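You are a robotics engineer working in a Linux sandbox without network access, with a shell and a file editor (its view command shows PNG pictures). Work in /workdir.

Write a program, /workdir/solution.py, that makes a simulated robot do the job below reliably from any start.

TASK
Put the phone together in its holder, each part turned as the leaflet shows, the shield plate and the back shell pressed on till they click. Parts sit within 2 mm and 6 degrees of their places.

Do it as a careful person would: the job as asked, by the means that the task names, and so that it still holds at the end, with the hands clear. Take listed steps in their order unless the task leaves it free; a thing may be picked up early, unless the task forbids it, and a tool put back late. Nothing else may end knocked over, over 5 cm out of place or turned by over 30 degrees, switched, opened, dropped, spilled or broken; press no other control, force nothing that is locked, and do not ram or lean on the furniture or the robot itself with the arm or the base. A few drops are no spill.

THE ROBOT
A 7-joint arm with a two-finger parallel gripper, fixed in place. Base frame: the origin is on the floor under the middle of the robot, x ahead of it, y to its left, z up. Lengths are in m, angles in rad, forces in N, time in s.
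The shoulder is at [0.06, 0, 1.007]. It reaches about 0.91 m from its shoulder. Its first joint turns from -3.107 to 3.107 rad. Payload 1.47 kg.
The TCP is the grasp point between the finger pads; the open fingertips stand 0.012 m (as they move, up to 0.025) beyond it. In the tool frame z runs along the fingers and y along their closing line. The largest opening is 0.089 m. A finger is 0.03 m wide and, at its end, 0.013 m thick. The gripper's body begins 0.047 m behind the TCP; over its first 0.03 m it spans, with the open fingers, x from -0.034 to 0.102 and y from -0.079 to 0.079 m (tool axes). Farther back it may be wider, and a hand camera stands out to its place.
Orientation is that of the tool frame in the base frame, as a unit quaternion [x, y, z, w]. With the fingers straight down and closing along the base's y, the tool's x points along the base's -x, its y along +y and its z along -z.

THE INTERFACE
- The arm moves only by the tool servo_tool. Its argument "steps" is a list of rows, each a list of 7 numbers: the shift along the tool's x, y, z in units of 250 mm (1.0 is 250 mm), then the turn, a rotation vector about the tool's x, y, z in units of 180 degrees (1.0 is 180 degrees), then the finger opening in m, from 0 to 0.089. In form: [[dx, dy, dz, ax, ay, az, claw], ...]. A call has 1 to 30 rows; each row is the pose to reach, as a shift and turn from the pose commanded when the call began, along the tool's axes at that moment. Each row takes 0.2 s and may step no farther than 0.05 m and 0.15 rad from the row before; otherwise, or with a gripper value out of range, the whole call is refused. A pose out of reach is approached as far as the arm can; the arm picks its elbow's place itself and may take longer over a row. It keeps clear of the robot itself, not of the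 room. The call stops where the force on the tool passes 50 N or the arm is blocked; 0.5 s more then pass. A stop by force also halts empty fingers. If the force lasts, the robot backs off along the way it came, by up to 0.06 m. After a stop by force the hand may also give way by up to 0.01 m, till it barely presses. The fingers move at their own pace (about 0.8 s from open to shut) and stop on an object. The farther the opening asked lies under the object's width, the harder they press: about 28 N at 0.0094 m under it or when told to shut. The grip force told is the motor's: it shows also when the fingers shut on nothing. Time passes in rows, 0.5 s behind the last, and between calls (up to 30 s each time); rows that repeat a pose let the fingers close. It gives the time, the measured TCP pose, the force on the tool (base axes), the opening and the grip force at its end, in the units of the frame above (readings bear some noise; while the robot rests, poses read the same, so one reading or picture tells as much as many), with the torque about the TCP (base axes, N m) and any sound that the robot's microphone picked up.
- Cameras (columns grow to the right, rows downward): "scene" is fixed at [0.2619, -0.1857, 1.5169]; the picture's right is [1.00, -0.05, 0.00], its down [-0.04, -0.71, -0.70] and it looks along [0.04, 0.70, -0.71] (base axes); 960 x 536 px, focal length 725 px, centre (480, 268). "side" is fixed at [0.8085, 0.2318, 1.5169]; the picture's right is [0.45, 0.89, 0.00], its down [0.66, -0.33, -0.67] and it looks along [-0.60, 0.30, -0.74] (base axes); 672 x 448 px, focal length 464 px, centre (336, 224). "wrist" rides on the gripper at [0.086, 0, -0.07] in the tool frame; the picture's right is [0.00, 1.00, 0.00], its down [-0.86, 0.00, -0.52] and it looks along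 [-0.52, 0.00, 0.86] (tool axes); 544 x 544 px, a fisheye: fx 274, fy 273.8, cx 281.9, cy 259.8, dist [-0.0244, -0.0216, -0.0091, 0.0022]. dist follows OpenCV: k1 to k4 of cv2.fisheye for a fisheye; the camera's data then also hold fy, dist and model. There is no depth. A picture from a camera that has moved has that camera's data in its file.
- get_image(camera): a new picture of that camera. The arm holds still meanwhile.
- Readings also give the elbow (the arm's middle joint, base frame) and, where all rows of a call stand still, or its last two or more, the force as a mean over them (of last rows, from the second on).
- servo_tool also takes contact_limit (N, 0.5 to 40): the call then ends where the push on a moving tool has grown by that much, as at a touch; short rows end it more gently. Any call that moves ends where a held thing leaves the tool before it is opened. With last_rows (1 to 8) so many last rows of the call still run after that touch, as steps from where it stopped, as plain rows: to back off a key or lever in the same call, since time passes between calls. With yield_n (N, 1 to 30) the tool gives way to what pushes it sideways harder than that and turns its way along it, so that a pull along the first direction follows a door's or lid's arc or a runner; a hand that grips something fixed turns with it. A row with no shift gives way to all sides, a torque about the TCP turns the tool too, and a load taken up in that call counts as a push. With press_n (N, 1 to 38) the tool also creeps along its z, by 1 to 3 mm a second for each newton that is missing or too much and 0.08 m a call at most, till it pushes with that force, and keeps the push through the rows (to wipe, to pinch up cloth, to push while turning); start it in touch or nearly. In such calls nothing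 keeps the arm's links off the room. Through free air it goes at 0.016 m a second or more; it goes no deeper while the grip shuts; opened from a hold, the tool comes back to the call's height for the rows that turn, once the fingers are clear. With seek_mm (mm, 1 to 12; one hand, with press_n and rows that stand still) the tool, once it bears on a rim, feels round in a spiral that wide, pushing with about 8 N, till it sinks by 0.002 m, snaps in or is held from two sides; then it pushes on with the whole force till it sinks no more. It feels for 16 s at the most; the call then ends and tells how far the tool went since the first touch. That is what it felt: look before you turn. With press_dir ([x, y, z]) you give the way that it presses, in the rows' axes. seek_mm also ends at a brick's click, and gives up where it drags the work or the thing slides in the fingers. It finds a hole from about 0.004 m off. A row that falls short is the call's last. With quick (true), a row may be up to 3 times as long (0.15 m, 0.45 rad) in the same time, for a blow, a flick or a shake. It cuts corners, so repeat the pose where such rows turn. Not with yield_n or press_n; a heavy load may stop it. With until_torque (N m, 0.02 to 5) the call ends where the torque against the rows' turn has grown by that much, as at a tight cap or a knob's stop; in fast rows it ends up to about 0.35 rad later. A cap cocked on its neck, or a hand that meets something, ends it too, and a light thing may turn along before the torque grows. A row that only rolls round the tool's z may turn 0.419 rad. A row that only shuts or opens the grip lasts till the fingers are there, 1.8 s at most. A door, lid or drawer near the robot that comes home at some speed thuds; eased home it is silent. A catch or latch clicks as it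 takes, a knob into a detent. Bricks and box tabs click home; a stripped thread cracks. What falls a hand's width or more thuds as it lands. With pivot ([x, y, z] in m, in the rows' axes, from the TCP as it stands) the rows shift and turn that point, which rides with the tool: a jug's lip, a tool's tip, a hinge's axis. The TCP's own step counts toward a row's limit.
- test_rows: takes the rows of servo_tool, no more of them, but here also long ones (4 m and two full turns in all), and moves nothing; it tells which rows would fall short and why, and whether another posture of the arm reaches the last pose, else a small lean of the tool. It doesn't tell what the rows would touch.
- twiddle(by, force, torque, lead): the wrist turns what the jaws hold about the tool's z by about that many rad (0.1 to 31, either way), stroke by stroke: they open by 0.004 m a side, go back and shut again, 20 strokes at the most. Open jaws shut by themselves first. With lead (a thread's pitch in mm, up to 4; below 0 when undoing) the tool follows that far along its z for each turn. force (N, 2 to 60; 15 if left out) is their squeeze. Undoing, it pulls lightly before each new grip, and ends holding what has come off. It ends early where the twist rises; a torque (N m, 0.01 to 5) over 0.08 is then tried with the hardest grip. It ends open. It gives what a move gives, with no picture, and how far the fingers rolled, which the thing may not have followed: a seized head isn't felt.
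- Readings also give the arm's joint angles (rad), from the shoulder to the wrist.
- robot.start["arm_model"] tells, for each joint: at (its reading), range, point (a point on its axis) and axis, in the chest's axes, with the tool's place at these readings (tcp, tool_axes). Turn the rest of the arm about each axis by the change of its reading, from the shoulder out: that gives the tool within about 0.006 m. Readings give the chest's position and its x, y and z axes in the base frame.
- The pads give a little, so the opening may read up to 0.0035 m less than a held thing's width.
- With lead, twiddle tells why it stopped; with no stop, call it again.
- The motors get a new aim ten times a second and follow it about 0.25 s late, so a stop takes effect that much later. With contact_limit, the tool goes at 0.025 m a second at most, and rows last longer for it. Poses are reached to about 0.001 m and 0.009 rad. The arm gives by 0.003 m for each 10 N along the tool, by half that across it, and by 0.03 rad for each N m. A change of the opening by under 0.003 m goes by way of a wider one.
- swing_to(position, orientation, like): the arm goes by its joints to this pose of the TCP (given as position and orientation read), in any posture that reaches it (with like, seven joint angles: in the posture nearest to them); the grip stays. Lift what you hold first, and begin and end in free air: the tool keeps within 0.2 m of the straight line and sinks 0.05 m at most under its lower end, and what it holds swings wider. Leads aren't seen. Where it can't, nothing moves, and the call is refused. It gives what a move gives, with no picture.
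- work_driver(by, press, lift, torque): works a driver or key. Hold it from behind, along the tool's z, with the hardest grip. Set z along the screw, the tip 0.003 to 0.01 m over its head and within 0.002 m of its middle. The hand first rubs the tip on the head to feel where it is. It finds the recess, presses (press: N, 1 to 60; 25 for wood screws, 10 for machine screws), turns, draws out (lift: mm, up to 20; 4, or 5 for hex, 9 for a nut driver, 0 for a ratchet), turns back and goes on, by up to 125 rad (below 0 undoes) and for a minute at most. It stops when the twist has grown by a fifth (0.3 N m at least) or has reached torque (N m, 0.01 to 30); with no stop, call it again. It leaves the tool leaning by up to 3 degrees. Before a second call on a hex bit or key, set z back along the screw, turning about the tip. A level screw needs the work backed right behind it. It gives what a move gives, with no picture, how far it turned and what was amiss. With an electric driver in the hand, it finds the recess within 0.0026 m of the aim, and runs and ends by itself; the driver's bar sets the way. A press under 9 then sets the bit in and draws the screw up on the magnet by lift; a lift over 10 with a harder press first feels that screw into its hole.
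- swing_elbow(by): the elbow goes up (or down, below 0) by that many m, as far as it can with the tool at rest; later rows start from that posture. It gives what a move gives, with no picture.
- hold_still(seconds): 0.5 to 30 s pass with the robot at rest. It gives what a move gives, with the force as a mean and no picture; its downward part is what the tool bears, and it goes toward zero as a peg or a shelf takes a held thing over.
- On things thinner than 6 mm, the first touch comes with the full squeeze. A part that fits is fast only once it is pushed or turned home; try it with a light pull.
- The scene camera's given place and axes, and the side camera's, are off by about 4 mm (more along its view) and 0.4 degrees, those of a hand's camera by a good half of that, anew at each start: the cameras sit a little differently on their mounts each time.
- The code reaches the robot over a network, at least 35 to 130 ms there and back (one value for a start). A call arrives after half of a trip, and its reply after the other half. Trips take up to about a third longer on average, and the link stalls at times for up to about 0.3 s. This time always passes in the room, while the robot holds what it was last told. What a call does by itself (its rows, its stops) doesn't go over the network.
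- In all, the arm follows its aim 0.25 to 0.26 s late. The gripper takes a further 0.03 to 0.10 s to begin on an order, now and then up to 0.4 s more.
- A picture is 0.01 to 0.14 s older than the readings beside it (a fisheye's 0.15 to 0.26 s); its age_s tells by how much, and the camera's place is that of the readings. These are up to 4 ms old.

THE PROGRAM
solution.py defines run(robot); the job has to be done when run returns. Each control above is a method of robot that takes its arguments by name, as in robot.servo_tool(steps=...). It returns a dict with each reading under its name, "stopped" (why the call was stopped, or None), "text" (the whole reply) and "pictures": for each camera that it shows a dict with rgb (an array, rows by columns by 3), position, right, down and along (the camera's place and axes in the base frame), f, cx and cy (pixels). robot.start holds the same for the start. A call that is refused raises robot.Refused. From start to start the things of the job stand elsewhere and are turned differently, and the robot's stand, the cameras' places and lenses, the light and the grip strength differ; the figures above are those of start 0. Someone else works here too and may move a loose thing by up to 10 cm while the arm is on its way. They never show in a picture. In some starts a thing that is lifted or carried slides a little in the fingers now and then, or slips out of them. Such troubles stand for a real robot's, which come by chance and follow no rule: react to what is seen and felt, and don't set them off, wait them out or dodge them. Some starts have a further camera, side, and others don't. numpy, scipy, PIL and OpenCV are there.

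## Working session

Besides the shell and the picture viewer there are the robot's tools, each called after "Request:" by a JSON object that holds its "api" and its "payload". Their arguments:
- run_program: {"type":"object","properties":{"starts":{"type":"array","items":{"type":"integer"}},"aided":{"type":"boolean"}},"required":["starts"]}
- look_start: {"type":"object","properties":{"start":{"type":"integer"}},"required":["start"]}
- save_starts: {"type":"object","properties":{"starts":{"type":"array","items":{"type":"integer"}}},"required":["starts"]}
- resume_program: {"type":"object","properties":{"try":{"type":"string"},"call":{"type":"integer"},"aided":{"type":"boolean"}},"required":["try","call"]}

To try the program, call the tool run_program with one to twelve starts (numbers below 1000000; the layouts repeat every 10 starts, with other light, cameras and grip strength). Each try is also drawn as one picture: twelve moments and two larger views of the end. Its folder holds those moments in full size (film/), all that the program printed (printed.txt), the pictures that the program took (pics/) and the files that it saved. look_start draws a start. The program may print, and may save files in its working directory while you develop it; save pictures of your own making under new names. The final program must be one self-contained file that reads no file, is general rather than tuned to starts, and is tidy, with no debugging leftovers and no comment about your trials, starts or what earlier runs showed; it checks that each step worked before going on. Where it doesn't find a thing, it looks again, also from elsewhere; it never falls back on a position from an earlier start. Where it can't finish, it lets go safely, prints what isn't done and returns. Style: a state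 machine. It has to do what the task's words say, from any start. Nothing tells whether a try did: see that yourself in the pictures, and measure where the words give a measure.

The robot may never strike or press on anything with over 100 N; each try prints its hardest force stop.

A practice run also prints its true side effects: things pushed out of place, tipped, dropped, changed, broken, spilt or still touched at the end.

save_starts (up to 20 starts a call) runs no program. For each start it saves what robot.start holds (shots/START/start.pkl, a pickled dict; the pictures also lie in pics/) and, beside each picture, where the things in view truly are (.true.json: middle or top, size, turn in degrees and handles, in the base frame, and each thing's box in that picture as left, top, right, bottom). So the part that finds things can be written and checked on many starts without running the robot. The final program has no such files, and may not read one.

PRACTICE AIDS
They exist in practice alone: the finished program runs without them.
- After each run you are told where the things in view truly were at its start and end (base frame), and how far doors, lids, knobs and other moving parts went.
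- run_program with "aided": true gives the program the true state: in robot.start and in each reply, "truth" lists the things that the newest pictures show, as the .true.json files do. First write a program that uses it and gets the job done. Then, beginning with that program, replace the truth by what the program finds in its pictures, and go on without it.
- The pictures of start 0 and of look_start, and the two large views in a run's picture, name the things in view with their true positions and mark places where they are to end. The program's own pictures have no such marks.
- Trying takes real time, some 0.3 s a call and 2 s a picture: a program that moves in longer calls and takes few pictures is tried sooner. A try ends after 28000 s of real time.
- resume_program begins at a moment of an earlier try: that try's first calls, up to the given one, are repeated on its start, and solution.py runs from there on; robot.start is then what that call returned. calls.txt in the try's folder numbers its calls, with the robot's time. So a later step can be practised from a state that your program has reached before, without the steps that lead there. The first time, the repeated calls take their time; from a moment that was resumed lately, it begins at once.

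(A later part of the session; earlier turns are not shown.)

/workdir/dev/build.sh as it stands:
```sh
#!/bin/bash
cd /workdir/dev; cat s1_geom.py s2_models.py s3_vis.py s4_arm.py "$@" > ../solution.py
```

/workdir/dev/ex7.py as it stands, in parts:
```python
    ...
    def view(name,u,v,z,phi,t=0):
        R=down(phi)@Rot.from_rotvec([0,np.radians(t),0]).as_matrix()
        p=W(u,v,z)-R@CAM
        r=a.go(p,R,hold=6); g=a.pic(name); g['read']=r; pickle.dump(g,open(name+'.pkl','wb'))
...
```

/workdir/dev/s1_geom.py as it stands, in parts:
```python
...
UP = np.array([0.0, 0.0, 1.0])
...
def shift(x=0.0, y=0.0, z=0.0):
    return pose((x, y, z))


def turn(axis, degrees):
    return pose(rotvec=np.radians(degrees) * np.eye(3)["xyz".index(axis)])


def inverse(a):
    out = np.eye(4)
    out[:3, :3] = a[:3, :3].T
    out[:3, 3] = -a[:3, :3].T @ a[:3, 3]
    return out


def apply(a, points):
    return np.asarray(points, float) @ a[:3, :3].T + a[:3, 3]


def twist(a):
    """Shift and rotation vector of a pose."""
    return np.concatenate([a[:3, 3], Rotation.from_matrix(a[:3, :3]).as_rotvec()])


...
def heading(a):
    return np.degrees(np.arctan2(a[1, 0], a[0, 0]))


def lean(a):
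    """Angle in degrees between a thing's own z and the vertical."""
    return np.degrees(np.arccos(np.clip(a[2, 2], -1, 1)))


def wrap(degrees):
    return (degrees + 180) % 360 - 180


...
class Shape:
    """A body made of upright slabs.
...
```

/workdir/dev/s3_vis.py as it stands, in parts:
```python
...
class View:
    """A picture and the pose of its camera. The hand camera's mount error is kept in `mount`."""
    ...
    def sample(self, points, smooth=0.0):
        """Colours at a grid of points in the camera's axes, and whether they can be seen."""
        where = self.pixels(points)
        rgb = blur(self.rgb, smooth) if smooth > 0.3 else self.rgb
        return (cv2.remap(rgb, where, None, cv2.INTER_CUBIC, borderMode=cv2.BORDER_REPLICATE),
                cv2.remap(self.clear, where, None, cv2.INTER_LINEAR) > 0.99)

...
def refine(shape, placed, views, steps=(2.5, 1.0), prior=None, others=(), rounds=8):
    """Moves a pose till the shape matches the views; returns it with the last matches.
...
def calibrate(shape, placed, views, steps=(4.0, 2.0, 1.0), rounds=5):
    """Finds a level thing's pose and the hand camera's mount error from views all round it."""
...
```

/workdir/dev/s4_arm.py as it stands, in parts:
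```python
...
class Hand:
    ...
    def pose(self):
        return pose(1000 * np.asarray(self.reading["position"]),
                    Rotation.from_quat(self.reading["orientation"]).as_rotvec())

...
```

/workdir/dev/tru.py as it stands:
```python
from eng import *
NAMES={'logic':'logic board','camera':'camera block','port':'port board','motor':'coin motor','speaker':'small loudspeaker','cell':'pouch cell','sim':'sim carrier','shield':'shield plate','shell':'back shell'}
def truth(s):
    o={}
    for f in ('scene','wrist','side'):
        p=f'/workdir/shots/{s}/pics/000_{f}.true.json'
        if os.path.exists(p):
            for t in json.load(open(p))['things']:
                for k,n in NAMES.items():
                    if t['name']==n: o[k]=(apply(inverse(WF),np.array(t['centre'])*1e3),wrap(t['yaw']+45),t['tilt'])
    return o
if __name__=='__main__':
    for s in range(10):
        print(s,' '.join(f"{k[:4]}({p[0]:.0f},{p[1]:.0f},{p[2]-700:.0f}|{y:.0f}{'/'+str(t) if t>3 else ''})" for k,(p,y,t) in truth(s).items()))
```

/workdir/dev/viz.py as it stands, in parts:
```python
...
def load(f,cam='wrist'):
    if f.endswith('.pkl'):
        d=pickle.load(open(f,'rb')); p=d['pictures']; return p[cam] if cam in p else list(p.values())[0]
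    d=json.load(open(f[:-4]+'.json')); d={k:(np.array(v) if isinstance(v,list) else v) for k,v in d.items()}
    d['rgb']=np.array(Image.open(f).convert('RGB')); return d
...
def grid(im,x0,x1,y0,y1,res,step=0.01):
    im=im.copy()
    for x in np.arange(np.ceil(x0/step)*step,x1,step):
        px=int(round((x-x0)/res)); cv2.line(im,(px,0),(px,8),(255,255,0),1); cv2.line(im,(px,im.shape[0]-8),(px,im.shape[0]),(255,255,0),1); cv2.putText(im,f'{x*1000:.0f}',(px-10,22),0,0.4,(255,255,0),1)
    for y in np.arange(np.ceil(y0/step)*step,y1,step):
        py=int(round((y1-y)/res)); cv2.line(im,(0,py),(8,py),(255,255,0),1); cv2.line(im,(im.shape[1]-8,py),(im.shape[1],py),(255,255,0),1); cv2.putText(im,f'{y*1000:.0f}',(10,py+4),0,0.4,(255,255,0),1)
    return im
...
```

View /workdir/v/a.png

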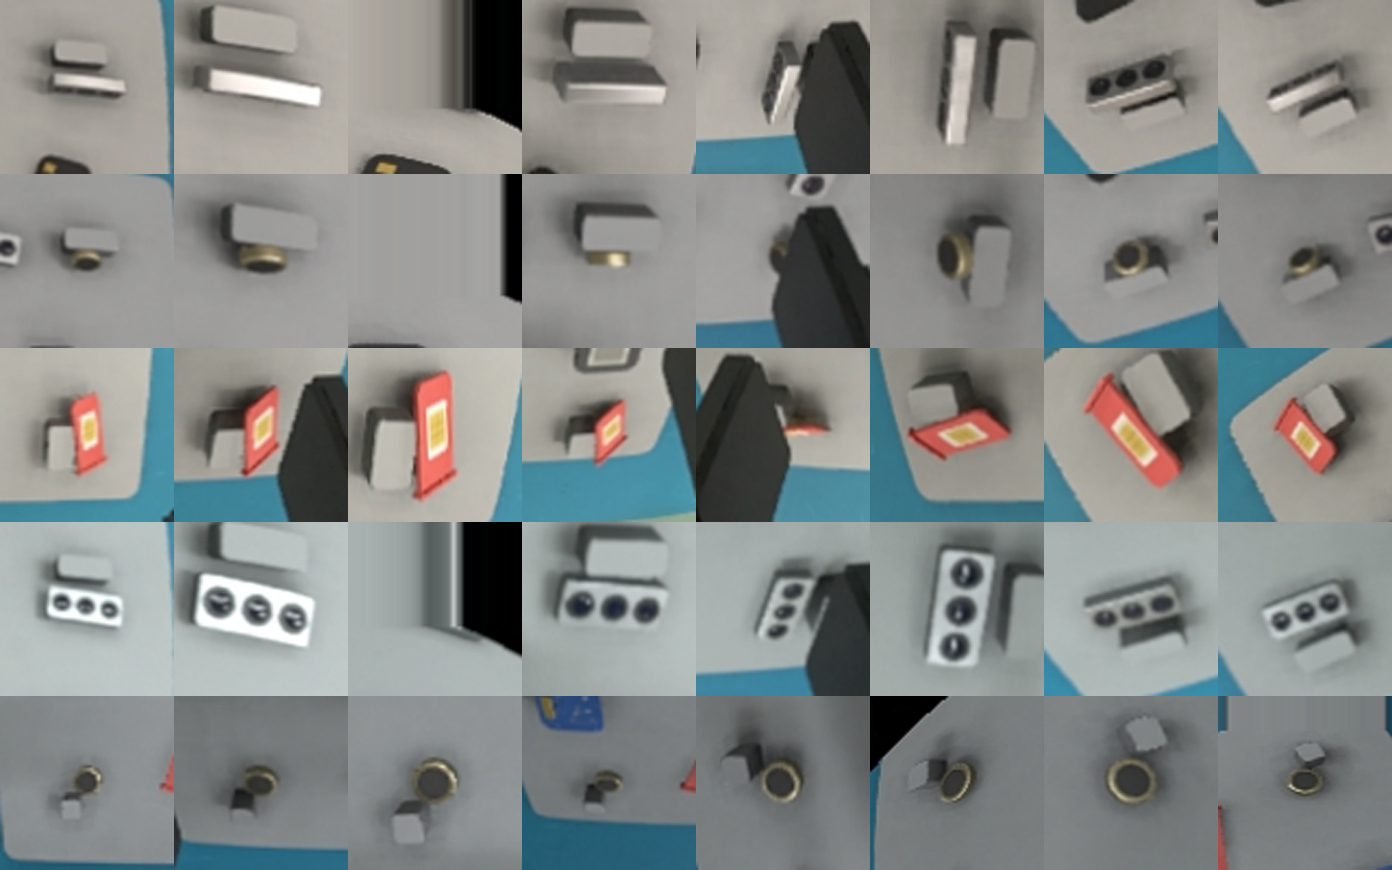

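```bash
cd /workdir/dev && mkdir -p old && cp s1_geom.py s2_models.py s3_vis.py s4_arm.py old/ && cat > s2_models.py <<'E'
# ---------------------------------------------------------------------------- the kit

def disc(material, x, y, radius, z0, z1):
    return material, x - radius, x + radius, y - radius, y + radius, z0, z1, radius


def block(material, x, y, length, width, z0, z1, radius=0.0):
    return material, x - length / 2, x + length / 2, y - width / 2, y + width / 2, z0, z1, radius


# Parts are drawn as they lie in the phone: x along it, away from its cameras, and z up.
SHAPES = {
    "logic board": Shape([
        block("green", 0, 0, 33.5, 37.9, 0, 0.9, 4), ("steel", -14.47, 4.0, -16.59, 1.82, 0.9, 2.3, 0),
        ("steel", -14.41, -3.02, 4.95, 15.77, 0.9, 2.3, 0), ("black", 0.13, 8.92, 6.01, 14.96, 0.9, 2.0, 0),
        ("gold", 11.55, 14.51, -3.11, 5.72, 0.9, 1.9, 0), ("gold", 11.55, 14.51, -15.11, -6.28, 0.9, 1.9, 0)]),
    "camera block": Shape([
        block("steel", 0, 0, 25.5, 11.34, 0, 4.55, 0.8),
        *[disc("black", x, 0, 3.56, 4.55, 5.2) for x in (-8.42, 0, 8.42)],
        *[disc("glass", x, 0, 2.3, 5.22, 5.22) for x in (-8.42, 0, 8.42)]]),
    "port board": Shape([
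        block("blue", 0, 0, 20, 38, 0, 0.75, 4.2), ("steel", 2.65, 9.59, 2.76, 11.02, 0.75, 1.7, 0),
        ("gold", -8.02, -5.14, -11.9, -2.03, 0.75, 1.65, 0)]),
    "coin motor": Shape([disc("brass", 0, 0, 4.95, 0, 3.3), disc("black", 0, 0, 3.84, 3.5, 3.5)]),
    "loudspeaker": Shape([
        block("black", 0, 0, 19.9, 37.9, 0, 2.45, 4), ("silver", -6.05, 5.9, -14.93, 0.91, 2.47, 2.47, 0),
        ("mesh", -4.76, 4.61, -13.64, -0.38, 2.49, 2.49, 0), ("gold", -7.03, -3.04, 12.54, 15.51, 2.47, 2.47, 0),
        ("gold", -7.03, -3.04, 8.03, 10.99, 2.47, 2.47, 0)]),
    "pouch cell": Shape([
        block("black", 0, 0, 65, 51.8, 0, 3.9, 1.75), ("yellow", -32.33, -23.96, -24.5, 24.5, 3.92, 3.92, 0),
        ("white", 10.11, 28.55, -20.05, -6.03, 3.92, 3.92, 0), ("mesh", 11.08, 26.73, -19.1, -7.06, 3.94, 3.94, 0)]),
    "shield plate": Shape([
        ("slate", -62.1, -20, -26.15, 13.62, 0, 0.85, 4.2), ("slate", -62.1, -20, 0, 13.62, 0, 0.85, 0),
        ("slate", -30.39, 42.25, -26.15, 26.15, 0, 0.85, 0), ("black", 30, 62.1, -26.15, 26.15, 0, 0.83, 4.2),
        ("steel", -25.99, 42.25, -25.26, 25.26, 0.87, 0.87, 0), disc("violet", -38.92, 0, 5.83, 0.87, 0.87)]),
    "back shell": Shape([
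        block("navy", 0, 0, 131.9, 60, 0, 3.7, 7.9), ("black", -58.64, -30.74, 13.74, 26.41, 3.7, 4.0, 5),
        disc("white", -53.15, 9.03, 1.87, 3.72, 3.72), disc("violet", -39.15, 0, 5.9, 3.72, 3.72)]),
    "sim carrier": Shape([
        ("red", -7.52, 7.52, -13.39, 13.49, 0.6, 1.8, 2.5), ("red", -8.35, 8.35, -13.49, -12.15, 0, 2.6, 0),
        ("white", -4.43, 4.43, -5.17, 7.25, 1.82, 1.82, 0), ("gold", -3.57, 3.57, -3.15, 5.33, 1.84, 1.84, 0)])}
ORDER = list(SHAPES)
LOGIC, CAMERA, PORT, MOTOR, SPEAKER, CELL, SHIELD, SHELL, SIM = ORDER

# Places in the phone, from the middle of the frame's underside.
SEATS = {LOGIC: (-45.2, -7.05, 3.99), CAMERA: (-44.55, 20.23, 1.88), PORT: (51.9, -7.05, 2.03),
         MOTOR: (52.15, 19.5, 3.3), SPEAKER: (51.9, -7.05, 3.7), CELL: (6.78, 0, 2.03),
         SHIELD: (0, 0, 6.8), SHELL: (0, 0, 4.85), SIM: (-45.8, -17.85, 0.9)}
CELL_FLOOR, LIP_TOP, SLOT_WALL = 2.0, 8.2, -29.8
FRAME = Shape([
    block("rim", 0, 0, 131.74, 59.82, 0, 4.85, 8.1), block("hole", 0, 0, 124.96, 53.22, 0, 0, 4.3),
    block("lip", 0, 0, 128.38, 56.72, 4.85, 7.78, 6.4), block("hole", 0, 0, 124.96, 53.22, 0, 0, 4.3),
    ("logic floor", -62.48, -27.93, -26.61, 12.5, 3.99, 3.99, 3.0),
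    ("rib", -62.48, -27.93, -26.61, 12.5, 3.89, 3.89, 0),
    ("camera floor", -62.48, -27.93, 12.5, 26.61, 1.88, 1.88, 0),
    ("cell floor", -27.93, 41.35, -26.61, 26.61, 2.03, 2.03, 0),
    ("port floor", 41.35, 62.48, -26.61, 14.04, 2.03, 2.03, 0),
    ("rib", -27.93, -26.6, -26.61, 26.61, 1, 6.72, 0), ("rib", 40.16, 41.35, -26.61, 26.61, 1, 6.72, 0),
    ("rib", -62.48, -27.93, 12.5, 13.85, 1, 6.72, 0),
    ("rib", -62.48, -58.16, 13.85, 26.61, 1, 6.83, 0), ("rib", -30.95, -27.93, 13.85, 26.61, 1, 6.83, 0),
    ("rib", 41.35, 62.48, 12.5, 26.61, 1, 6.72, 0), ("hole", 46.68, 57.61, 14.04, 24.97, 0, 0, 0),
    ("motor floor", 46.68, 57.61, 14.04, 24.97, 3.79, 3.79, 0)])

# The mat and what stands on it, each from the middle of the mat's surface under it.
MAT_SIZE, HOLDER_SIZE = (660, 340), (170, 84)
FRAME_HEIGHT, TRAY_HEIGHT, STAND_HEIGHT = 26.5, 2.5, 11.5
HOLDER = Shape([
    block("steel", 0, 0, *HOLDER_SIZE, 0, 4, 6), block("steel", 0, 0, 146, 46, 4, 20),
    *[block("black", x, y, 7.5, 6, 4, 31.8) for x, y in ((-48, 33), (0, 33), (48, 33), (-26, -33), (48, -33))],
    *[block("black", x, 0, 7, 31, 20, 31.8) for x in (-69.5, 69.5)]])
TRAYS = {
    (150, 200): {LOGIC: (-45, 65, 23.6, 26.5), CAMERA: (40, 65, 17.9, 8), PORT: (-45, -8, 14, 26.6),
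                 SPEAKER: (40, -8, 14, 26.6), MOTOR: (-45, -75, 7, 7), SIM: (40, -75, 9.2, 17)},
    (150, 250): {SHELL: (0, 92, 100, 40), SHIELD: (0, -2, 95, 26), CELL: (0, -92, 50, 38)}}


# ---------------------------------------------------------------------------- the hand

HAND_CAMERA = shift(85.7, 0, -70) @ turn("y", -31.16) @ turn("z", 90)
LENS_CIRCLE, PALM_EDGE = 1.02, 0.56
WIDE_OPEN = 89.0


def tip_reach(opening):
    """How far the fingertips stand beyond the TCP."""
    return float(np.interp(opening, [0, 10, 20, 40, 60, 75, 89], [24.6, 25.0, 25.1, 24.0, 21.0, 17.1, 12.0]))


def hand_silhouette(opening):
    """Boxes in the tool's axes that cover the fingers in the hand camera's picture."""
    tip, half = tip_reach(opening), opening / 2
    return [box for side in (-1, 1) for box in (
        ((-16, side * (half - 0.2), tip - 40), (16, side * (half + 8), tip + 0.6)),
        ((-16, side * (half + 4), tip - 40), (16, side * (half + 15), tip - 10)),
        ((-15, side * (half - 1), -50), (15, side * (half + 30), tip - 40)))]


def shape_colours(shape):
    return np.full((len(shape.patches), 3), 100.0)


E
cat > s3b_bench.py <<'E'
# ---------------------------------------------------------------------------- finding the bench

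def hues(rgb):
    """Log brightness, and log red and log blue against green."""
    logs = np.log(np.maximum(rgb, 0) + 20.0)
    return np.stack([logs.mean(-1), logs[..., 0] - logs[..., 1], logs[..., 2] - logs[..., 1]], -1)


def mat_map(view, centre, half, pitch):
    """A level square as the view shows it: 1 for the mat's colour, -1 for others, 0 where unseen."""
    axis = np.arange(-half, half + pitch, pitch)
    points = np.stack([*np.meshgrid(axis, axis), np.zeros((len(axis),) * 2)], -1) + centre
    rgb, clear = view.sample(apply(inverse(view.camera), points))
    _, red, blue = np.moveaxis(hues(rgb), -1, 0)
    return np.where((red < -0.35) & (blue > -0.05) & (blue < 0.42), 1, -1).astype(np.float32) * clear


def find_rectangle(signs, centre, half, pitch, size, border):
    """The best place for a rectangle that is 1 inside and -1 round about, and its score up to 1."""
    reach = np.ceil((np.hypot(*size) / 2 + border) / pitch)
    x, y = np.meshgrid(*[np.arange(-reach, reach + 1) * pitch] * 2)
    best = (-1.0, None)
    for yaw in np.arange(0, 180, 3.0):
        along, across = apply(turn("z", -yaw), np.stack([x, y, 0 * x], -1))[..., :2].transpose(2, 0, 1)
        outside = np.maximum(np.abs(along) - size[0] / 2, np.abs(across) - size[1] / 2)
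        inner, outer = (outside < 0) & (outside > -1.5 * border), (outside > 0) & (outside < border)
        kernel = (inner / inner.sum() - outer / outer.sum()).astype(np.float32) / 2
        _, score, _, (column, row) = cv2.minMaxLoc(cv2.filter2D(signs, -1, kernel, borderType=cv2.BORDER_CONSTANT))
        if score > best[0]:
            best = score, pose(centre + [column * pitch - half, row * pitch - half, 0]) @ turn("z", yaw)
    return best


def find_mat(views):
    """The mat lies at the height where the views agree on it. Returns its pose or None."""
    def agreement(height):
        maps = np.array([mat_map(view, height * UP, 1000, 10) for view in views])
        votes, against = (maps > 0).sum(0), (maps < 0).sum(0)
        return (votes > 1).sum() / (((votes > 0) & (votes + against > 1)).sum() + 100)

    centre = max(np.arange(500, 1000, 10), key=agreement) * UP
    signs = np.sign(sum(mat_map(view, centre, 1000, 8) for view in views) + 0.5 * np.max(
        [mat_map(view, centre, 1000, 8) > 0 for view in views], 0)).astype(np.float32)
    score, mat = find_rectangle(signs, centre, 1000, 8, MAT_SIZE, 25)
    return mat if score > 0.4 else None


def find_plates(views, mat):
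    """Rough poses of the holder and the trays by their sizes; those not seen are left out."""
    centre = mat[:3, 3]
    signs = -np.sign(sum(mat_map(view, centre, 420, 3) for view in views))
    found = {size: find_rectangle(signs, centre, 420, 3, size, 12) for size in (HOLDER_SIZE, *TRAYS)}
    return {size: where for size, (score, where) in found.items() if score > 0.6}


E
cat > eng.py <<'E'
import pickle,time,sys,json,os
for _f in ['s1_geom.py','s2_models.py','s3_vis.py','s3b_bench.py','s3c_parts.py','s4_arm.py','s5_plan.py']:
    if os.path.exists('/workdir/dev/'+_f): exec(compile(open('/workdir/dev/'+_f).read(),_f,'exec'))
from viz import mont,save,gam,grid
WF=pose((283,467,0))@turn('z',-45)
def lv(s,n,mount=None,run='005'):
    d=pickle.load(open(f'/workdir/runs/{run}_start{s}/{n}.pkl','rb')); v=View(d['pictures']['wrist'],mount,d['read']['grip_width']*1000); v.read=d['read']; return v
def u8(x): return np.clip(x,0,255).astype(np.uint8)
def orth(v,T,x0,x1,y0,y1,res):
    xs=np.arange(x0,x1,res)+res/2; ys=np.arange(y1,y0,-res)-res/2
    P=np.stack([*np.meshgrid(xs,ys),np.zeros((len(ys),len(xs)))],-1)
    return v.sample(apply(inverse(v.camera)@T,P))
def gridmm(im,x0,x1,y0,y1,res,step=5): return grid(im,x0/1e3,x1/1e3,y0/1e3,y1/1e3,res/1e3,step/1e3)
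from PIL import Image
import glob
np.set_printoptions(precision=2,suppress=True,linewidth=170)
def lp(f,mount=None,opening=89):
    d=json.load(open(f[:-4]+'.json')); d['rgb']=np.array(Image.open(f).convert('RGB')); return View(d,mount,opening)
def wt(T): return twist(inverse(WF)@T)*[1,1,1,57.3,57.3,57.3]
def wp(T): p=apply(inverse(WF),T[:3,3]); return f'({p[0]:.1f},{p[1]:.1f},{p[2]-700:.1f}|{wrap(heading(T)+45):.0f}/{lean(T):.0f})'
E
python - <<'E'
import re
s=open('s3_vis.py').read()
s=s.replace('''                cv2.remap(self.clear, where, None, cv2.INTER_LINEAR) > 0.99)''','''                (cv2.remap(self.clear, where, None, cv2.INTER_LINEAR) > 0.99) & (points[..., 2] > 0))''')
open('s3_vis.py','w').write(s)
s=open('tru.py').read()
s=s.replace("NAMES={'logic':'logic board','camera':'camera block','port':'port board','motor':'coin motor','speaker':'small loudspeaker','cell':'pouch cell','sim':'sim carrier','shield':'shield plate','shell':'back shell'}","NAMES={n:n for n in ORDER}; NAMES[SPEAKER]='small loudspeaker'")
open('tru.py','w').write(s)
E
export OMP_NUM_THREADS=1 OPENBLAS_NUM_THREADS=1; cat > t11.py <<'E'
from eng import *
for s in range(20):
    d=pickle.load(open(f'/workdir/shots/{s}/start.pkl','rb')); t=time.time()
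    V=[View(p,None,89 if c=='wrist' else None) for c,p in d['pictures'].items()]
    m=find_mat(V); o=[]
    if s<10: o=[wp(x) for x in find_plates([lv(s,'o0')],m).values()]
    print(s,len(V),wp(m) if m is not None else None,*o,round(time.time()-t,1),np.round(d['position'],2),np.round(d['orientation'],1))
print([ (j['range']) for j in d['arm_model']['joints']] if 'joints' in d['arm_model'] else d['arm_model'])
E
python t11.py
```

```text
0 3 (-5.7,-32.5,40.0|-180/0) (-1.4,-2.8,40.0|-180/0) (-207.2,-26.2,40.0|-180/0) (204.4,-30.4,40.0|-180/0) 5.1 [-0.04  0.39  1.1 ] [0. 1. 0. 0.]
1 3 (-5.7,-32.5,50.0|-180/0) (-1.4,-2.8,50.0|-180/0) (-200.8,-28.3,50.0|-180/0) (198.0,-32.5,50.0|-180/0) 5.3 [0.39 0.32 1.02] [-0.  1.  0.  0.]
2 3 (11.3,-38.2,50.0|-180/0) (0.7,-6.4,50.0|-180/0) (-200.8,-33.9,50.0|-180/0) (198.0,-33.9,50.0|-180/0) 4.1 [0.06 0.48 1.04] [0. 1. 0. 0.]
3 3 (0.0,-38.2,40.0|-180/0) (-0.0,0.0,40.0|-180/0) (-212.1,-21.2,40.0|-180/0) (212.1,-29.7,40.0|-180/0) 4.6 [-0.15  0.33  1.02] [0. 1. 0. 0.]
4 3 (-5.7,-32.5,40.0|-180/0) (-1.4,-2.8,40.0|-180/0) (-209.3,-28.3,40.0|-180/0) (202.2,-36.8,40.0|-180/0) 4.2 [0.4  0.25 1.06] [-0.  1.  0.  0.]
5 3 (0.0,-38.2,50.0|-180/0) (-0.0,0.0,50.0|-180/0) (-199.4,-25.5,50.0|-180/0) (201.5,-27.6,50.0|-180/0) 4.9 [0.01 0.52 1.11] [0. 1. 0. 0.]
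6 3 (5.7,-32.5,40.0|-180/0) (-0.7,-4.9,40.0|-180/0) (-208.6,-30.4,40.0|-180/0) (205.1,-32.5,40.0|-180/0) 4.2 [0.24 0.32 1.07] [0. 1. 0. 0.]
7 3 (11.3,-38.2,50.0|-180/0) (2.8,0.0,50.0|-180/0) (-196.6,-25.5,50.0|-180/0) (202.2,-29.7,50.0|-180/0) 5.4 [0.21 0.47 1.07] [0. 1. 0. 0.]
8 3 (0.0,-38.2,40.0|-180/0) (4.2,-4.2,40.0|-180/0) (-207.9,-29.7,40.0|-180/0) (214.3,-31.8,40.0|-180/0) 5.6 [-0.03  0.37  1.04] [0. 1. 0. 0.]
9 3 (-5.7,-32.5,40.0|-180/0) (0.7,-4.9,40.0|-180/0) (-205.1,-28.3,40.0|-180/0) (210.7,-32.5,40.0|-180/0) 5.7 [0.08 0.36 1.01] [0. 1. 0. 0.]
10 3 (-5.7,-32.5,40.0|-180/0) 3.6 [-0.12  0.34  1.02] [0. 1. 0. 0.]
11 3 (0.0,-38.2,40.0|-180/0) 3.9 [0.29 0.45 1.07] [0. 1. 0. 0.]
12 3 (5.7,-43.8,50.0|-180/0) 4.1 [0.24 0.46 1.08] [0. 1. 0. 0.]
13 3 (11.3,-38.2,50.0|-180/0) 4.0 [0.34 0.36 1.01] [0. 1. 0. 0.]
14 3 (-5.7,-32.5,40.0|-180/0) 3.9 [0.13 0.34 1.05] [0. 1. 0. 0.]
15 3 (0.0,-26.9,40.0|-180/0) 3.5 [-0.07  0.4   1.07] [0. 1. 0. 0.]
16 3 (5.7,-43.8,50.0|-180/0) 3.9 [-0.16  0.36  1.11] [0. 1. 0. 0.]
17 3 (0.0,-38.2,50.0|-180/0) 4.2 [0.4  0.34 1.06] [0. 1. 0. 0.]
18 3 (0.0,-38.2,40.0|-180/0) 3.7 [-0.11  0.47  1.05] [0. 1. 0. 0.]
19 3 (5.7,-32.5,50.0|-180/0) 4.1 [0.01 0.37 1.04] [0. 1. 0. 0.]
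{'at': [1.67168, -0.36076, 0.02758, 2.19807, 0.01012, 1.30428, -1.44723], 'range': [[-3.05433, 3.05433], [-2.02458, 2.05949], [-3.05433, 3.05433], [-0.05236, 3.15905], [-3.05433, 3.05433], [-1.65806, 3.10669], [-3.05433, 3.05433]], 'point': [[0.06, 0.0, 0.0], [0.06, 0.0, 0.0], [0.0704, -0.1029, 0.2741], [0.064, -0.0542, 0.2927], [0.0199, 0.2938, 0.2772], [0.0199, 0.2938, 0.2772], [0.0105, 0.3693, 0.1802]], 'axis': [[0.0, 0.0, 1.0], [-0.9949, -0.1007, 0.0], [0.0355, -0.3512, 0.9356], [-0.992, -0.1263, -0.0097], [-0.1193, 0.9573, -0.2634], [-0.9923, -0.1236, 0.0], [0.0, 0.0, -1.0]], 'slides': [False, False, False, False, False, False, False], 'tcp': [0.0105, 0.3693, 0.0304], 'tool_axes': [[-1.0, -0.0004, 0.0], [-0.0004, 1.0, 0.0], [0.0, 0.0, -1.0]]}
```

```bash
cd /workdir/dev && cat > s4_arm.py <<'E'
# ---------------------------------------------------------------------------- the arm

def pointing_down(position, facing, tilt=0.0):
    """Tool pose with the camera's side toward `facing`; a tilt above 0 raises the camera."""
    return pose(position) @ turn("z", facing) @ turn("x", 180) @ turn("y", tilt)


def facing_of(tool):
    return np.degrees(np.arctan2(tool[1, 1], tool[0, 1])) + 90


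def tilt_of(tool):
    return np.degrees(np.arctan2(tool[2, 0], -tool[2, 2]))


def bearing(position):
    """Direction of a point as the shoulder sees it."""
    return np.degrees(np.arctan2(position[1], position[0] - SHOULDER_X))


def swivel(tool):
    """How far the wrist is turned from facing straight away from the robot."""
    return wrap(facing_of(tool) - bearing(tool[:3, 3]))


def viewpoint(target, facing, ahead, height, tilt=0.0):
    """Tool pose that puts the camera above a target and ahead of it, looking back at it."""
    camera = apply(pose(target) @ turn("z", facing), [ahead, 0, height])
    return pointing_down(camera, facing, tilt) @ pose(-HAND_CAMERA[:3, 3])


class Hand:
    """The arm and its gripper. `aim` is the pose last commanded and `claw` the opening."""

    def __init__(self, robot):
        self.robot = robot
        self.reading = robot.start
        self.aim = self.pose
        self.claw = WIDE_OPEN
        self.mount = np.eye(4)
        self.clicks = 0

    @property
    def pose(self):
        return pose(1000 * np.asarray(self.reading["position"]),
                    Rotation.from_quat(self.reading["orientation"]).as_rotvec())

    @property
    def opening(self):
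        return 1000 * self.reading["grip_width"]

    @property
    def force(self):
        return np.asarray(self.reading["contact_force"], float)

    @property
    def tip_height(self):
        return self.pose[2, 3] - tip_reach(self.opening)

    def send(self, path, **options):
        """Runs through the poses; returns whether it got to the end."""
        for first in range(0, len(path), 20):
            rows = path[first:first + 20]
            steps = [twist(inverse(self.aim) @ row) / np.repeat([250, np.pi], 3) for row in rows]
            self.reading = self.robot.servo_tool(
                steps=[[*map(float, step), self.claw / 1000] for step in steps], **options)
            self.clicks += any(sound in str(self.reading.get("heard")) for sound in ("snap", "click"))
            if self.reading["stopped"]:
                self.aim = self.pose
                return False
            self.aim = rows[-1]
        return True

    def move(self, *goals, step=30.0, rest=0, **options):
        """Goes in straight lines; the wrist turns the way that keeps it within its range."""
        def state(tool):
            return np.array([*tool[:3, 3], swivel(tool), tilt_of(tool)])

        path, start = [], state(self.aim)
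        for goal in map(state, goals):
            change = goal - start
            swing = change[3] + wrap(bearing(goal) - bearing(start))
            count = int(max(np.linalg.norm(change[:3]) / step, np.hypot(swing, change[4]) / 6.5)) + 1
            for *position, turned, tilt in np.linspace(start, goal, count + 1)[1:]:
                path.append(pointing_down(position, turned + bearing(position), tilt))
            start = goal
        return self.send(path + path[-1:] * rest, **options)

    def travel(self, goal, height, **options):
        """Goes up, across with the TCP at least at that height, and down to the goal."""
        over = [shift(z=max(height - tool[2, 3], 0)) @ tool for tool in (self.aim, goal)]
        if over[0][2, 3] > self.aim[2, 3] + 1 and not self.move(over[0], step=12):
            return False
        return self.move(over[1], over[1], goal, **options)

    def settle(self, goal, across=0.2, up=0.3, tries=30):
        """The joints move in small jumps: aims anew till the reading is close to the goal."""
        for k in range(tries):
            error = twist(inverse(self.pose) @ goal)
            slack = 1 + max(0, k - 12) / 12
            if (np.abs(error) < slack * np.array([across, across, up, 0.008, 0.008, across / 60])).all():
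                return True
            push = self.force @ self.pose[:3, :3]
            error[:3] = np.where((np.abs(push) > 2.5) & (push * error[:3] < 0), 0.3 * np.sign(push), error[:3])
            wobble = 0.002 * np.array([np.sin(2.4 * k), np.cos(1.7 * k), 0])
            if not self.send([self.aim @ pose(0.7 * error[:3], 0.5 * error[3:] + wobble)]):
                return False
        return False

    def push(self, direction, force, reach):
        """Creeps along a direction till it pushes with that force; returns whether it came to that."""
        for _ in range(int(reach)):
            lacking = force + self.force @ direction
            stride = 2.0 if 6 < lacking < force - 3 else 1.0
            if not self.send([pose(stride * direction) @ self.aim]) or -self.force @ direction >= force:
                return True
        return False

    def grip(self, claw, rest=1):
        self.claw = float(np.clip(claw, 0, WIDE_OPEN))
        return self.send([self.aim] * rest)

    def holds(self, width):
        return self.reading["grasp_force"] > 3 and abs(self.opening - width) < 3

    def look(self):
        picture = self.robot.get_image(camera="wrist")["pictures"]["wrist"]
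        return View(picture, self.mount, self.opening)


E
sed -i 's/^WIDE_OPEN = 89.0/WIDE_OPEN, SHOULDER_X, MOST_SWIVEL = 89.0, 60.0, 168.0\nSTILL = 5/' s2_models.py
cat > ex18.py <<'E'
import pickle,time
np.set_printoptions(precision=2,suppress=True,linewidth=170)
WF=pose((283,467,0))@turn('z',-45)
def wt(T): return twist(inverse(WF)@T)*[1,1,1,57.3,57.3,57.3]
def misfit(ms): return sum(m.unexplained for m in ms)/max(sum(m.detail for m in ms),1e-6)
def plate(size,h): return Shape([block('grey',0,0,*size,0,h,6)])
def run(robot):
    h=Hand(robot); D={}; t0=time.process_time()
    mat=find_mat([View(p,None,h.opening if c=='wrist' else None) for c,p in robot.start['pictures'].items() if c!='side'])
    def see(target,sw,ahead,height,tilt=0):
        if not h.travel(viewpoint(target,bearing(target)+sw,ahead,height,tilt),floor,rest=STILL): print('!!',h.reading['stopped'])
        return h.look()
    floor=h.pose[2,3]; c=mat[:3,3]
    over=[see(c,70,40,330,15)]; floor=c[2]+80; over.append(see(c,160,70,300,15))
    m0=mat; mat,ms=refine(plate(MAT_SIZE,0),mat,over,(8,4),prior=(mat,[20,20,20,1e-4,1e-4,.1]))
    P=find_plates(over,mat); o=P[HOLDER_SIZE]@shift(z=FRAME_HEIGHT); c=o[:3,3]
    print(wt(m0)[:3],wt(mat)[:3],wt(o)[:3])
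    V=[see(c,*a) for a in [(150,90,90,-20),(150,10,120,0),(75,50,120,0),(70,0,150,30),(-15,10,120,0),(-15,70,120,0),(-90,50,120,0)]]
    R=[refine(FRAME,o@turn('z',a),V[1:5:3],(8,4),prior=(o@turn('z',a),[10,10,5,1e-4,1e-4,.1])) for a in (0,180)]
    print([round(misfit(r[1]),2) for r in R],end=' '); F=min(R,key=lambda r:misfit(r[1]))[0]
    F,h.mount,ms=calibrate(FRAME,F,V); print(wt(F),round(misfit(ms),2),end=' ')
    h.claw=0; G=pointing_down(apply(F,[*SEATS[CELL][:2],CELL_FLOOR+4+tip_reach(0)]),heading(F)+90)
    h.travel(shift(z=10)@G,floor); h.move(G,step=4); ok=h.push(-UP,2.5,12); print('touch',ok,round(h.tip_height-CELL_FLOOR,2),h.force[2])
    D=dict(over=over,cal=V,F=F,mount=h.mount,mat=mat,P=P,z=h.tip_height-CELL_FLOOR)
    h.move(shift(z=25)@h.aim); h.claw=89
    D['small']=[see(P[150,200][:3,3],sw,50,150) for sw in (-135,-45,45,135)]
    D['big']=[see(P[150,250][:3,3],sw,60,170) for sw in (100,10,-80)]
    for k in ('over','cal','small','big'): D[k]=[v.data for v in D[k]]
    pickle.dump(D,open('D.pkl','wb')); print('cpu',round(time.process_time()-t0),h.reading['clock'])
E
cat > build.sh <<'E'
#!/bin/bash
cd /workdir/dev; cat $(ls s1_geom.py s2_models.py s3_vis.py s3b_bench.py s3c_parts.py s4_arm.py s5_plan.py 2>/dev/null) "$@" > ../solution.py
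E
./build.sh ex18.py
```

```text
(no output)
```

Request:
{"api": "run_program", "payload": {"starts": [100,101,103,104,105,106,107,108,109]}}

```text
start 100: the program ran to its end; ended at 101 s after 55 calls; force stops 0; side effects: none; picture: runs/026_start100/film.png
truly, at the start (base frame, m): logic board middle [0.143, 0.658, 0.753], turned -49.0 degrees; camera block middle [0.187, 0.601, 0.751], turned -46.0 degrees; port board middle [0.086, 0.616, 0.755], turned -34.0 degrees; coin motor middle [0.094, 0.557, 0.747], turned -21.0 degrees; small loudspeaker middle [0.144, 0.578, 0.752], turned -66.0 degrees; pouch cell middle [0.341, 0.236, 0.756], turned -45.0 degrees; sim carrier middle [0.075, 0.518, 0.746], turned -43.0 degrees; shield plate middle [0.41, 0.303, 0.755], turned -44.0 degrees; back shell middle [0.471, 0.366, 0.756], turned -45.0 degrees; empty phone frame middle [0.283, 0.467, 0.772], turned -45.0 degrees
truly, at the end (base frame, m): logic board middle [0.143, 0.658, 0.753], turned -49.0 degrees; camera block middle [0.187, 0.601, 0.751], turned -46.0 degrees; port board middle [0.086, 0.616, 0.755], turned -34.0 degrees; small loudspeaker middle [0.144, 0.578, 0.752], turned -66.0 degrees; pouch cell middle [0.341, 0.236, 0.756], turned -45.0 degrees; sim carrier middle [0.075, 0.518, 0.746], turned -43.0 degrees; shield plate middle [0.41, 0.303, 0.755], turned -44.0 degrees; back shell middle [0.471, 0.366, 0.756], turned -45.0 degrees; empty phone frame middle [0.283, 0.467, 0.772], turned -45.0 degrees; leaflet middle [0.418, 0.727, 0.873], turned -59.0 degrees; sticky notes middle [0.756, 0.516, 0.745], turned -28.0 degrees
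[  5.66 -32.53 740.  ] [  1.62 -36.72 740.96] [ -0.5   -0.65 767.46]
[np.float64(0.85), np.float64(0.55)] [ -0.04  -0.33 768.51   0.01   0.01   0.04] 0.48 touch True 768.7 2.6
cpu 14 101.0

start 101: the program ran to its end; ended at 100 s after 50 calls; force stops 0; side effects: none; picture: runs/026_start101/film.png
truly, at the start (base frame, m): logic board middle [0.132, 0.666, 0.755], turned -43.0 degrees; camera block middle [0.123, 0.597, 0.748], turned -43.0 degrees; port board middle [0.082, 0.62, 0.755], turned -45.0 degrees; coin motor middle [0.083, 0.562, 0.747], turned -69.0 degrees; small loudspeaker middle [0.143, 0.56, 0.755], turned -45.0 degrees; pouch cell middle [0.337, 0.235, 0.756], turned -44.0 degrees; sim carrier middle [0.106, 0.509, 0.751], turned -37.0 degrees; shield plate middle [0.411, 0.298, 0.755], turned -56.0 degrees; back shell middle [0.471, 0.366, 0.756], turned -45.0 degrees; empty phone frame middle [0.283, 0.467, 0.772], turned -45.0 degrees; leaflet middle [0.457, 0.656, 0.873], turned -47.0 degrees
truly, at the end (base frame, m): logic board middle [0.132, 0.666, 0.755], turned -43.0 degrees; camera block middle [0.123, 0.597, 0.748], turned -43.0 degrees; port board middle [0.082, 0.62, 0.755], turned -45.0 degrees; small loudspeaker middle [0.143, 0.56, 0.755], turned -45.0 degrees; pouch cell middle [0.337, 0.235, 0.756], turned -44.0 degrees; sim carrier middle [0.106, 0.509, 0.751], turned -37.0 degrees; shield plate middle [0.411, 0.298, 0.755], turned -56.0 degrees; back shell middle [0.471, 0.366, 0.756], turned -45.0 degrees; empty phone frame middle [0.282, 0.467, 0.772], turned -45.0 degrees; leaflet middle [0.457, 0.656, 0.873], turned -47.0 degrees; sticky notes middle [0.756, 0.516, 0.745], turned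 -28.0 degrees
[ 11.31 -26.87 730.  ] [  8.82 -36.48 734.47] [  0.34   1.71 760.97]
[np.float64(0.8), np.float64(0.58)] [ -0.21  -0.2  768.38   0.02   0.02   0.32] 0.49 touch True 768.5 2.6
cpu 17 99.5

start 103: the program ran to its end; ended at 111 s after 63 calls; force stops 0; side effects: none; picture: runs/026_start103/film.png
truly, at the start (base frame, m): logic board middle [0.142, 0.649, 0.752], turned -64.0 degrees; camera block middle [0.185, 0.601, 0.748], turned -49.0 degrees; port board middle [0.082, 0.62, 0.755], turned -45.0 degrees; coin motor middle [0.057, 0.576, 0.747], turned -46.0 degrees; small loudspeaker middle [0.123, 0.558, 0.751], turned -7.0 degrees; pouch cell middle [0.343, 0.23, 0.756], turned -50.0 degrees; sim carrier middle [0.095, 0.512, 0.755], turned -45.0 degrees; shield plate middle [0.405, 0.299, 0.755], turned -45.0 degrees; back shell middle [0.471, 0.366, 0.756], turned -45.0 degrees; empty phone frame middle [0.283, 0.467, 0.772], turned -45.0 degrees
truly, at the end (base frame, m): logic board middle [0.142, 0.649, 0.752], turned -64.0 degrees; camera block middle [0.185, 0.601, 0.748], turned -49.0 degrees; port board middle [0.082, 0.62, 0.755], turned -45.0 degrees; small loudspeaker middle [0.123, 0.558, 0.751], turned -7.0 degrees; pouch cell middle [0.343, 0.23, 0.756], turned -50.0 degrees; sim carrier middle [0.095, 0.512, 0.755], turned -45.0 degrees; shield plate middle [0.405, 0.299, 0.755], turned -45.0 degrees; back shell middle [0.471, 0.366, 0.756], turned -45.0 degrees; empty phone frame middle [0.283, 0.467, 0.772], turned -45.0 degrees; leaflet middle [0.396, 0.731, 0.873], turned -54.0 degrees; sticky notes middle [0.756, 0.516, 0.745], turned -28.0 degrees
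[ -5.66 -43.84 750.  ] [ -5.66 -59.61 740.57] [ -1.42  -0.21 767.07]
[np.float64(0.79), np.float64(0.65)] [ -0.29  -0.37 768.61   0.01   0.04   0.14] 0.47 touch True 768.5 4.0
cpu 16 110.7

start 104: the program ran to its end; ended at 109 s after 62 calls; force stops 0; side effects: none; picture: runs/026_start104/film.png
truly, at the start (base frame, m): logic board middle [0.134, 0.672, 0.755], turned -45.0 degrees; camera block middle [0.166, 0.636, 0.748], turned -56.0 degrees; port board middle [0.083, 0.62, 0.755], turned -45.0 degrees; small loudspeaker middle [0.142, 0.58, 0.751], turned -47.0 degrees; pouch cell middle [0.343, 0.229, 0.756], turned -51.0 degrees; sim carrier middle [0.081, 0.566, 0.746], turned -49.0 degrees; shield plate middle [0.405, 0.313, 0.755], turned -47.0 degrees; back shell middle [0.472, 0.366, 0.756], turned -45.0 degrees; empty phone frame middle [0.283, 0.467, 0.772], turned -45.0 degrees; leaflet middle [0.433, 0.662, 0.873], turned -41.0 degrees
truly, at the end (base frame, m): logic board middle [0.134, 0.672, 0.755], turned -45.0 degrees; camera block middle [0.166, 0.636, 0.748], turned -56.0 degrees; port board middle [0.083, 0.62, 0.755], turned -45.0 degrees; small loudspeaker middle [0.142, 0.58, 0.751], turned -47.0 degrees; pouch cell middle [0.343, 0.229, 0.756], turned -51.0 degrees; sim carrier middle [0.081, 0.566, 0.746], turned -49.0 degrees; shield plate middle [0.405, 0.313, 0.755], turned -47.0 degrees; back shell middle [0.472, 0.366, 0.756], turned -45.0 degrees; empty phone frame middle [0.283, 0.467, 0.772], turned -45.0 degrees; leaflet middle [0.433, 0.662, 0.873], turned -41.0 degrees; sticky notes middle [0.757, 0.516, 0.745], turned -28.0 degrees; swollen battery middle [0.739, 0.06, 0.745],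 turned -37.0 degrees
[ -0.   -38.18 750.  ] [ -2.67 -35.03 745.99] [ -0.55   1.03 772.49]
[np.float64(0.92), np.float64(0.64)] [  0.09  -0.01 768.44   0.02   0.04  -0.08] 0.48 touch True 768.6 4.6
cpu 16 108.5

start 105: the program ran to its end; ended at 108 s after 60 calls; force stops 0; side effects: none; picture: runs/026_start105/film.png
truly, at the start (base frame, m): logic board middle [0.144, 0.661, 0.754], turned -44.0 degrees; camera block middle [0.175, 0.59, 0.748], turned -39.0 degrees; port board middle [0.081, 0.618, 0.755], turned -40.0 degrees; coin motor middle [0.077, 0.559, 0.747], turned -68.0 degrees; small loudspeaker middle [0.133, 0.57, 0.751], turned -45.0 degrees; pouch cell middle [0.341, 0.236, 0.756], turned -45.0 degrees; sim carrier middle [0.095, 0.512, 0.755], turned -45.0 degrees; shield plate middle [0.402, 0.294, 0.755], turned -42.0 degrees; back shell middle [0.469, 0.37, 0.756], turned -46.0 degrees; empty phone frame middle [0.283, 0.467, 0.772], turned -45.0 degrees; leaflet middle [0.487, 0.664, 0.873], turned -37.0 degrees
truly, at the end (base frame, m): logic board middle [0.144, 0.661, 0.754], turned -44.0 degrees; camera block middle [0.175, 0.59, 0.748], turned -39.0 degrees; port board middle [0.081, 0.618, 0.755], turned -40.0 degrees; coin motor middle [0.077, 0.559, 0.747], turned -68.0 degrees; small loudspeaker middle [0.133, 0.57, 0.751], turned -45.0 degrees; pouch cell middle [0.341, 0.236, 0.756], turned -45.0 degrees; sim carrier middle [0.095, 0.512, 0.755], turned -45.0 degrees; shield plate middle [0.402, 0.294, 0.755], turned -42.0 degrees; back shell middle [0.469, 0.37, 0.756], turned -46.0 degrees; empty phone frame middle [0.283, 0.467, 0.772], turned -45.0 degrees; leaflet middle [0.487,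 0.664, 0.873], turned -37.0 degrees; sticky notes middle [0.756, 0.516, 0.745], turned -28.0 degrees; swollen battery middle [0.739, 0.06, 0.745], turned -37.0 degrees
[  5.66 -32.53 740.  ] [  0.28 -34.65 738.58] [  0.28   3.53 765.08]
[np.float64(0.8), np.float64(0.61)] [ -0.09  -0.32 768.57   0.02   0.02   0.09] 0.47 touch True 768.5 2.6
cpu 16 107.8

start 106: the program ran to its end; ended at 113 s after 63 calls; force stops 0; side effects: none; picture: runs/026_start106/film.png
truly, at the start (base frame, m): logic board middle [0.134, 0.672, 0.755], turned -45.0 degrees; camera block middle [0.125, 0.603, 0.748], turned -36.0 degrees; port board middle [0.082, 0.62, 0.755], turned -45.0 degrees; coin motor middle [0.035, 0.573, 0.756], turned -45.0 degrees; small loudspeaker middle [0.179, 0.622, 0.751], turned -41.0 degrees; pouch cell middle [0.34, 0.242, 0.756], turned -42.0 degrees; sim carrier middle [0.08, 0.564, 0.746], turned -52.0 degrees; shield plate middle [0.416, 0.297, 0.755], turned -43.0 degrees; back shell middle [0.471, 0.366, 0.756], turned -45.0 degrees
truly, at the end (base frame, m): logic board middle [0.134, 0.672, 0.755], turned -45.0 degrees; camera block middle [0.125, 0.603, 0.748], turned -36.0 degrees; port board middle [0.082, 0.62, 0.755], turned -45.0 degrees; coin motor middle [0.035, 0.573, 0.756], turned -45.0 degrees; small loudspeaker middle [0.179, 0.622, 0.751], turned -41.0 degrees; pouch cell middle [0.34, 0.242, 0.756], turned -42.0 degrees; sim carrier middle [0.08, 0.564, 0.746], turned -52.0 degrees; shield plate middle [0.416, 0.297, 0.755], turned -43.0 degrees; back shell middle [0.471, 0.366, 0.756], turned -45.0 degrees; empty phone frame middle [0.283, 0.467, 0.772], turned -45.0 degrees; leaflet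 middle [0.449, 0.667, 0.873], turned -46.0 degrees; sticky notes middle [0.756, 0.516, 0.745], turned -28.0 degrees; swollen battery middle [0.739, 0.06, 0.745], turned -37.0 degrees
[ -5.66 -43.84 750.  ] [ -5.7  -61.43 745.06] [ -1.45  -2.04 771.56]
[np.float64(0.9), np.float64(0.74)] [ -0.2   -0.54 768.64  -0.01   0.04   0.19] 0.46 touch True 768.5 5.5
cpu 16 112.4

start 107: the program ran to its end; ended at 106 s after 61 calls; force stops 0; side effects: none; picture: runs/026_start107/film.png
truly, at the start (base frame, m): logic board middle [0.125, 0.664, 0.755], turned -39.0 degrees; camera block middle [0.161, 0.627, 0.748], turned -42.0 degrees; port board middle [0.082, 0.62, 0.755], turned -45.0 degrees; coin motor middle [0.046, 0.575, 0.747], turned -52.0 degrees; small loudspeaker middle [0.144, 0.56, 0.755], turned -41.0 degrees; pouch cell middle [0.341, 0.236, 0.756], turned -45.0 degrees; sim carrier middle [0.078, 0.553, 0.746], turned -63.0 degrees; shield plate middle [0.401, 0.299, 0.755], turned -38.0 degrees; back shell middle [0.471, 0.366, 0.756], turned -45.0 degrees; empty phone frame middle [0.283, 0.467, 0.772], turned -45.0 degrees
truly, at the end (base frame, m): logic board middle [0.125, 0.664, 0.755], turned -39.0 degrees; camera block middle [0.161, 0.627, 0.748], turned -42.0 degrees; port board middle [0.082, 0.62, 0.755], turned -45.0 degrees; coin motor middle [0.046, 0.575, 0.747], turned -52.0 degrees; small loudspeaker middle [0.144, 0.56, 0.755], turned -41.0 degrees; pouch cell middle [0.341, 0.236, 0.756], turned -45.0 degrees; sim carrier middle [0.078, 0.553, 0.746], turned -63.0 degrees; shield plate middle [0.401, 0.299, 0.755], turned -38.0 degrees; back shell middle [0.471, 0.366, 0.756], turned -45.0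 degrees; empty phone frame middle [0.283, 0.467, 0.772], turned -45.0 degrees; leaflet middle [0.417, 0.695, 0.873], turned -52.0 degrees; sticky notes middle [0.756, 0.516, 0.745], turned -28.0 degrees
[ -0.   -38.18 750.  ] [  0.6  -36.24 743.57] [  0.6   -2.3  770.07]
[np.float64(0.84), np.float64(0.62)] [ -0.06  -0.49 768.49   0.    -0.01   0.13] 0.45 touch True 768.5 4.5
cpu 14 106.1

start 108: the program ran to its end; ended at 106 s after 61 calls; force stops 0; side effects: none; picture: runs/026_start108/film.png
truly, at the start (base frame, m): logic board middle [0.125, 0.668, 0.755], turned -50.0 degrees; camera block middle [0.148, 0.621, 0.748], turned -67.0 degrees; port board middle [0.084, 0.619, 0.755], turned -45.0 degrees; small loudspeaker middle [0.145, 0.554, 0.755], turned -50.0 degrees; pouch cell middle [0.346, 0.233, 0.756], turned -50.0 degrees; sim carrier middle [0.085, 0.529, 0.746], turned -27.0 degrees; shield plate middle [0.414, 0.304, 0.755], turned -46.0 degrees; back shell middle [0.464, 0.372, 0.756], turned -43.0 degrees
truly, at the end (base frame, m): logic board middle [0.125, 0.668, 0.755], turned -50.0 degrees; camera block middle [0.148, 0.621, 0.748], turned -67.0 degrees; port board middle [0.084, 0.619, 0.755], turned -45.0 degrees; small loudspeaker middle [0.145, 0.554, 0.755], turned -50.0 degrees; pouch cell middle [0.346, 0.233, 0.756], turned -50.0 degrees; sim carrier middle [0.085, 0.529, 0.746], turned -27.0 degrees; shield plate middle [0.414, 0.304, 0.755], turned -46.0 degrees; back shell middle [0.464, 0.372, 0.756], turned -43.0 degrees; empty phone frame middle [0.283, 0.467, 0.772], turned -45.0 degrees; leaflet middle [0.486, 0.68, 0.873], turned -41.0 degrees; sticky notes middle [0.756, 0.516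, 0.745], turned -28.0 degrees; swollen battery middle [0.739, 0.06, 0.745], turned -37.0 degrees
[ -5.66 -43.84 750.  ] [ -3.4  -62.58 740.94] [ -1.28  -1.06 767.44]
[np.float64(0.92), np.float64(0.71)] [ -0.08  -0.37 768.55   0.01   0.03   0.25] 0.46 touch True 768.59 2.7
cpu 14 106.0

start 109: the program ran to its end; ended at 100 s after 50 calls; force stops 0; side effects: none; picture: runs/026_start109/film.png
truly, at the start (base frame, m): logic board middle [0.145, 0.645, 0.751], turned -44.0 degrees; camera block middle [0.207, 0.617, 0.748], turned -47.0 degrees; port board middle [0.078, 0.616, 0.755], turned -46.0 degrees; coin motor middle [0.109, 0.584, 0.747], turned -41.0 degrees; small loudspeaker middle [0.143, 0.561, 0.755], turned -34.0 degrees; pouch cell middle [0.347, 0.235, 0.756], turned -41.0 degrees; sim carrier middle [0.073, 0.554, 0.746], turned -24.0 degrees; shield plate middle [0.407, 0.306, 0.755], turned -47.0 degrees; back shell middle [0.472, 0.366, 0.756], turned -45.0 degrees; empty phone frame middle [0.283, 0.467, 0.772], turned -45.0 degrees
truly, at the end (base frame, m): logic board middle [0.145, 0.645, 0.751], turned -44.0 degrees; camera block middle [0.207, 0.617, 0.748], turned -47.0 degrees; port board middle [0.078, 0.616, 0.755], turned -46.0 degrees; coin motor middle [0.109, 0.584, 0.747], turned -41.0 degrees; small loudspeaker middle [0.143, 0.561, 0.755], turned -34.0 degrees; pouch cell middle [0.347, 0.235, 0.756], turned -41.0 degrees; sim carrier middle [0.073, 0.554, 0.746], turned -24.0 degrees; shield plate middle [0.407, 0.306, 0.755], turned -47.0 degrees; back shell middle [0.472, 0.366, 0.756], turned -45.0 degrees; empty phone frame middle [0.283, 0.467, 0.772], turned -45.0 degrees;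 leaflet middle [0.425, 0.673, 0.873], turned -49.0 degrees; sticky notes middle [0.757, 0.516, 0.745], turned -28.0 degrees; swollen battery middle [0.739, 0.06, 0.745], turned -37.0 degrees
[ -0.   -38.18 740.  ] [ -0.19 -36.54 745.23] [ -0.19  -2.6  771.73]
[np.float64(0.82), np.float64(0.6)] [  0.12  -0.4  768.62  -0.     0.04   0.01] 0.45 touch True 768.7 3.0
cpu 14 99.7
```

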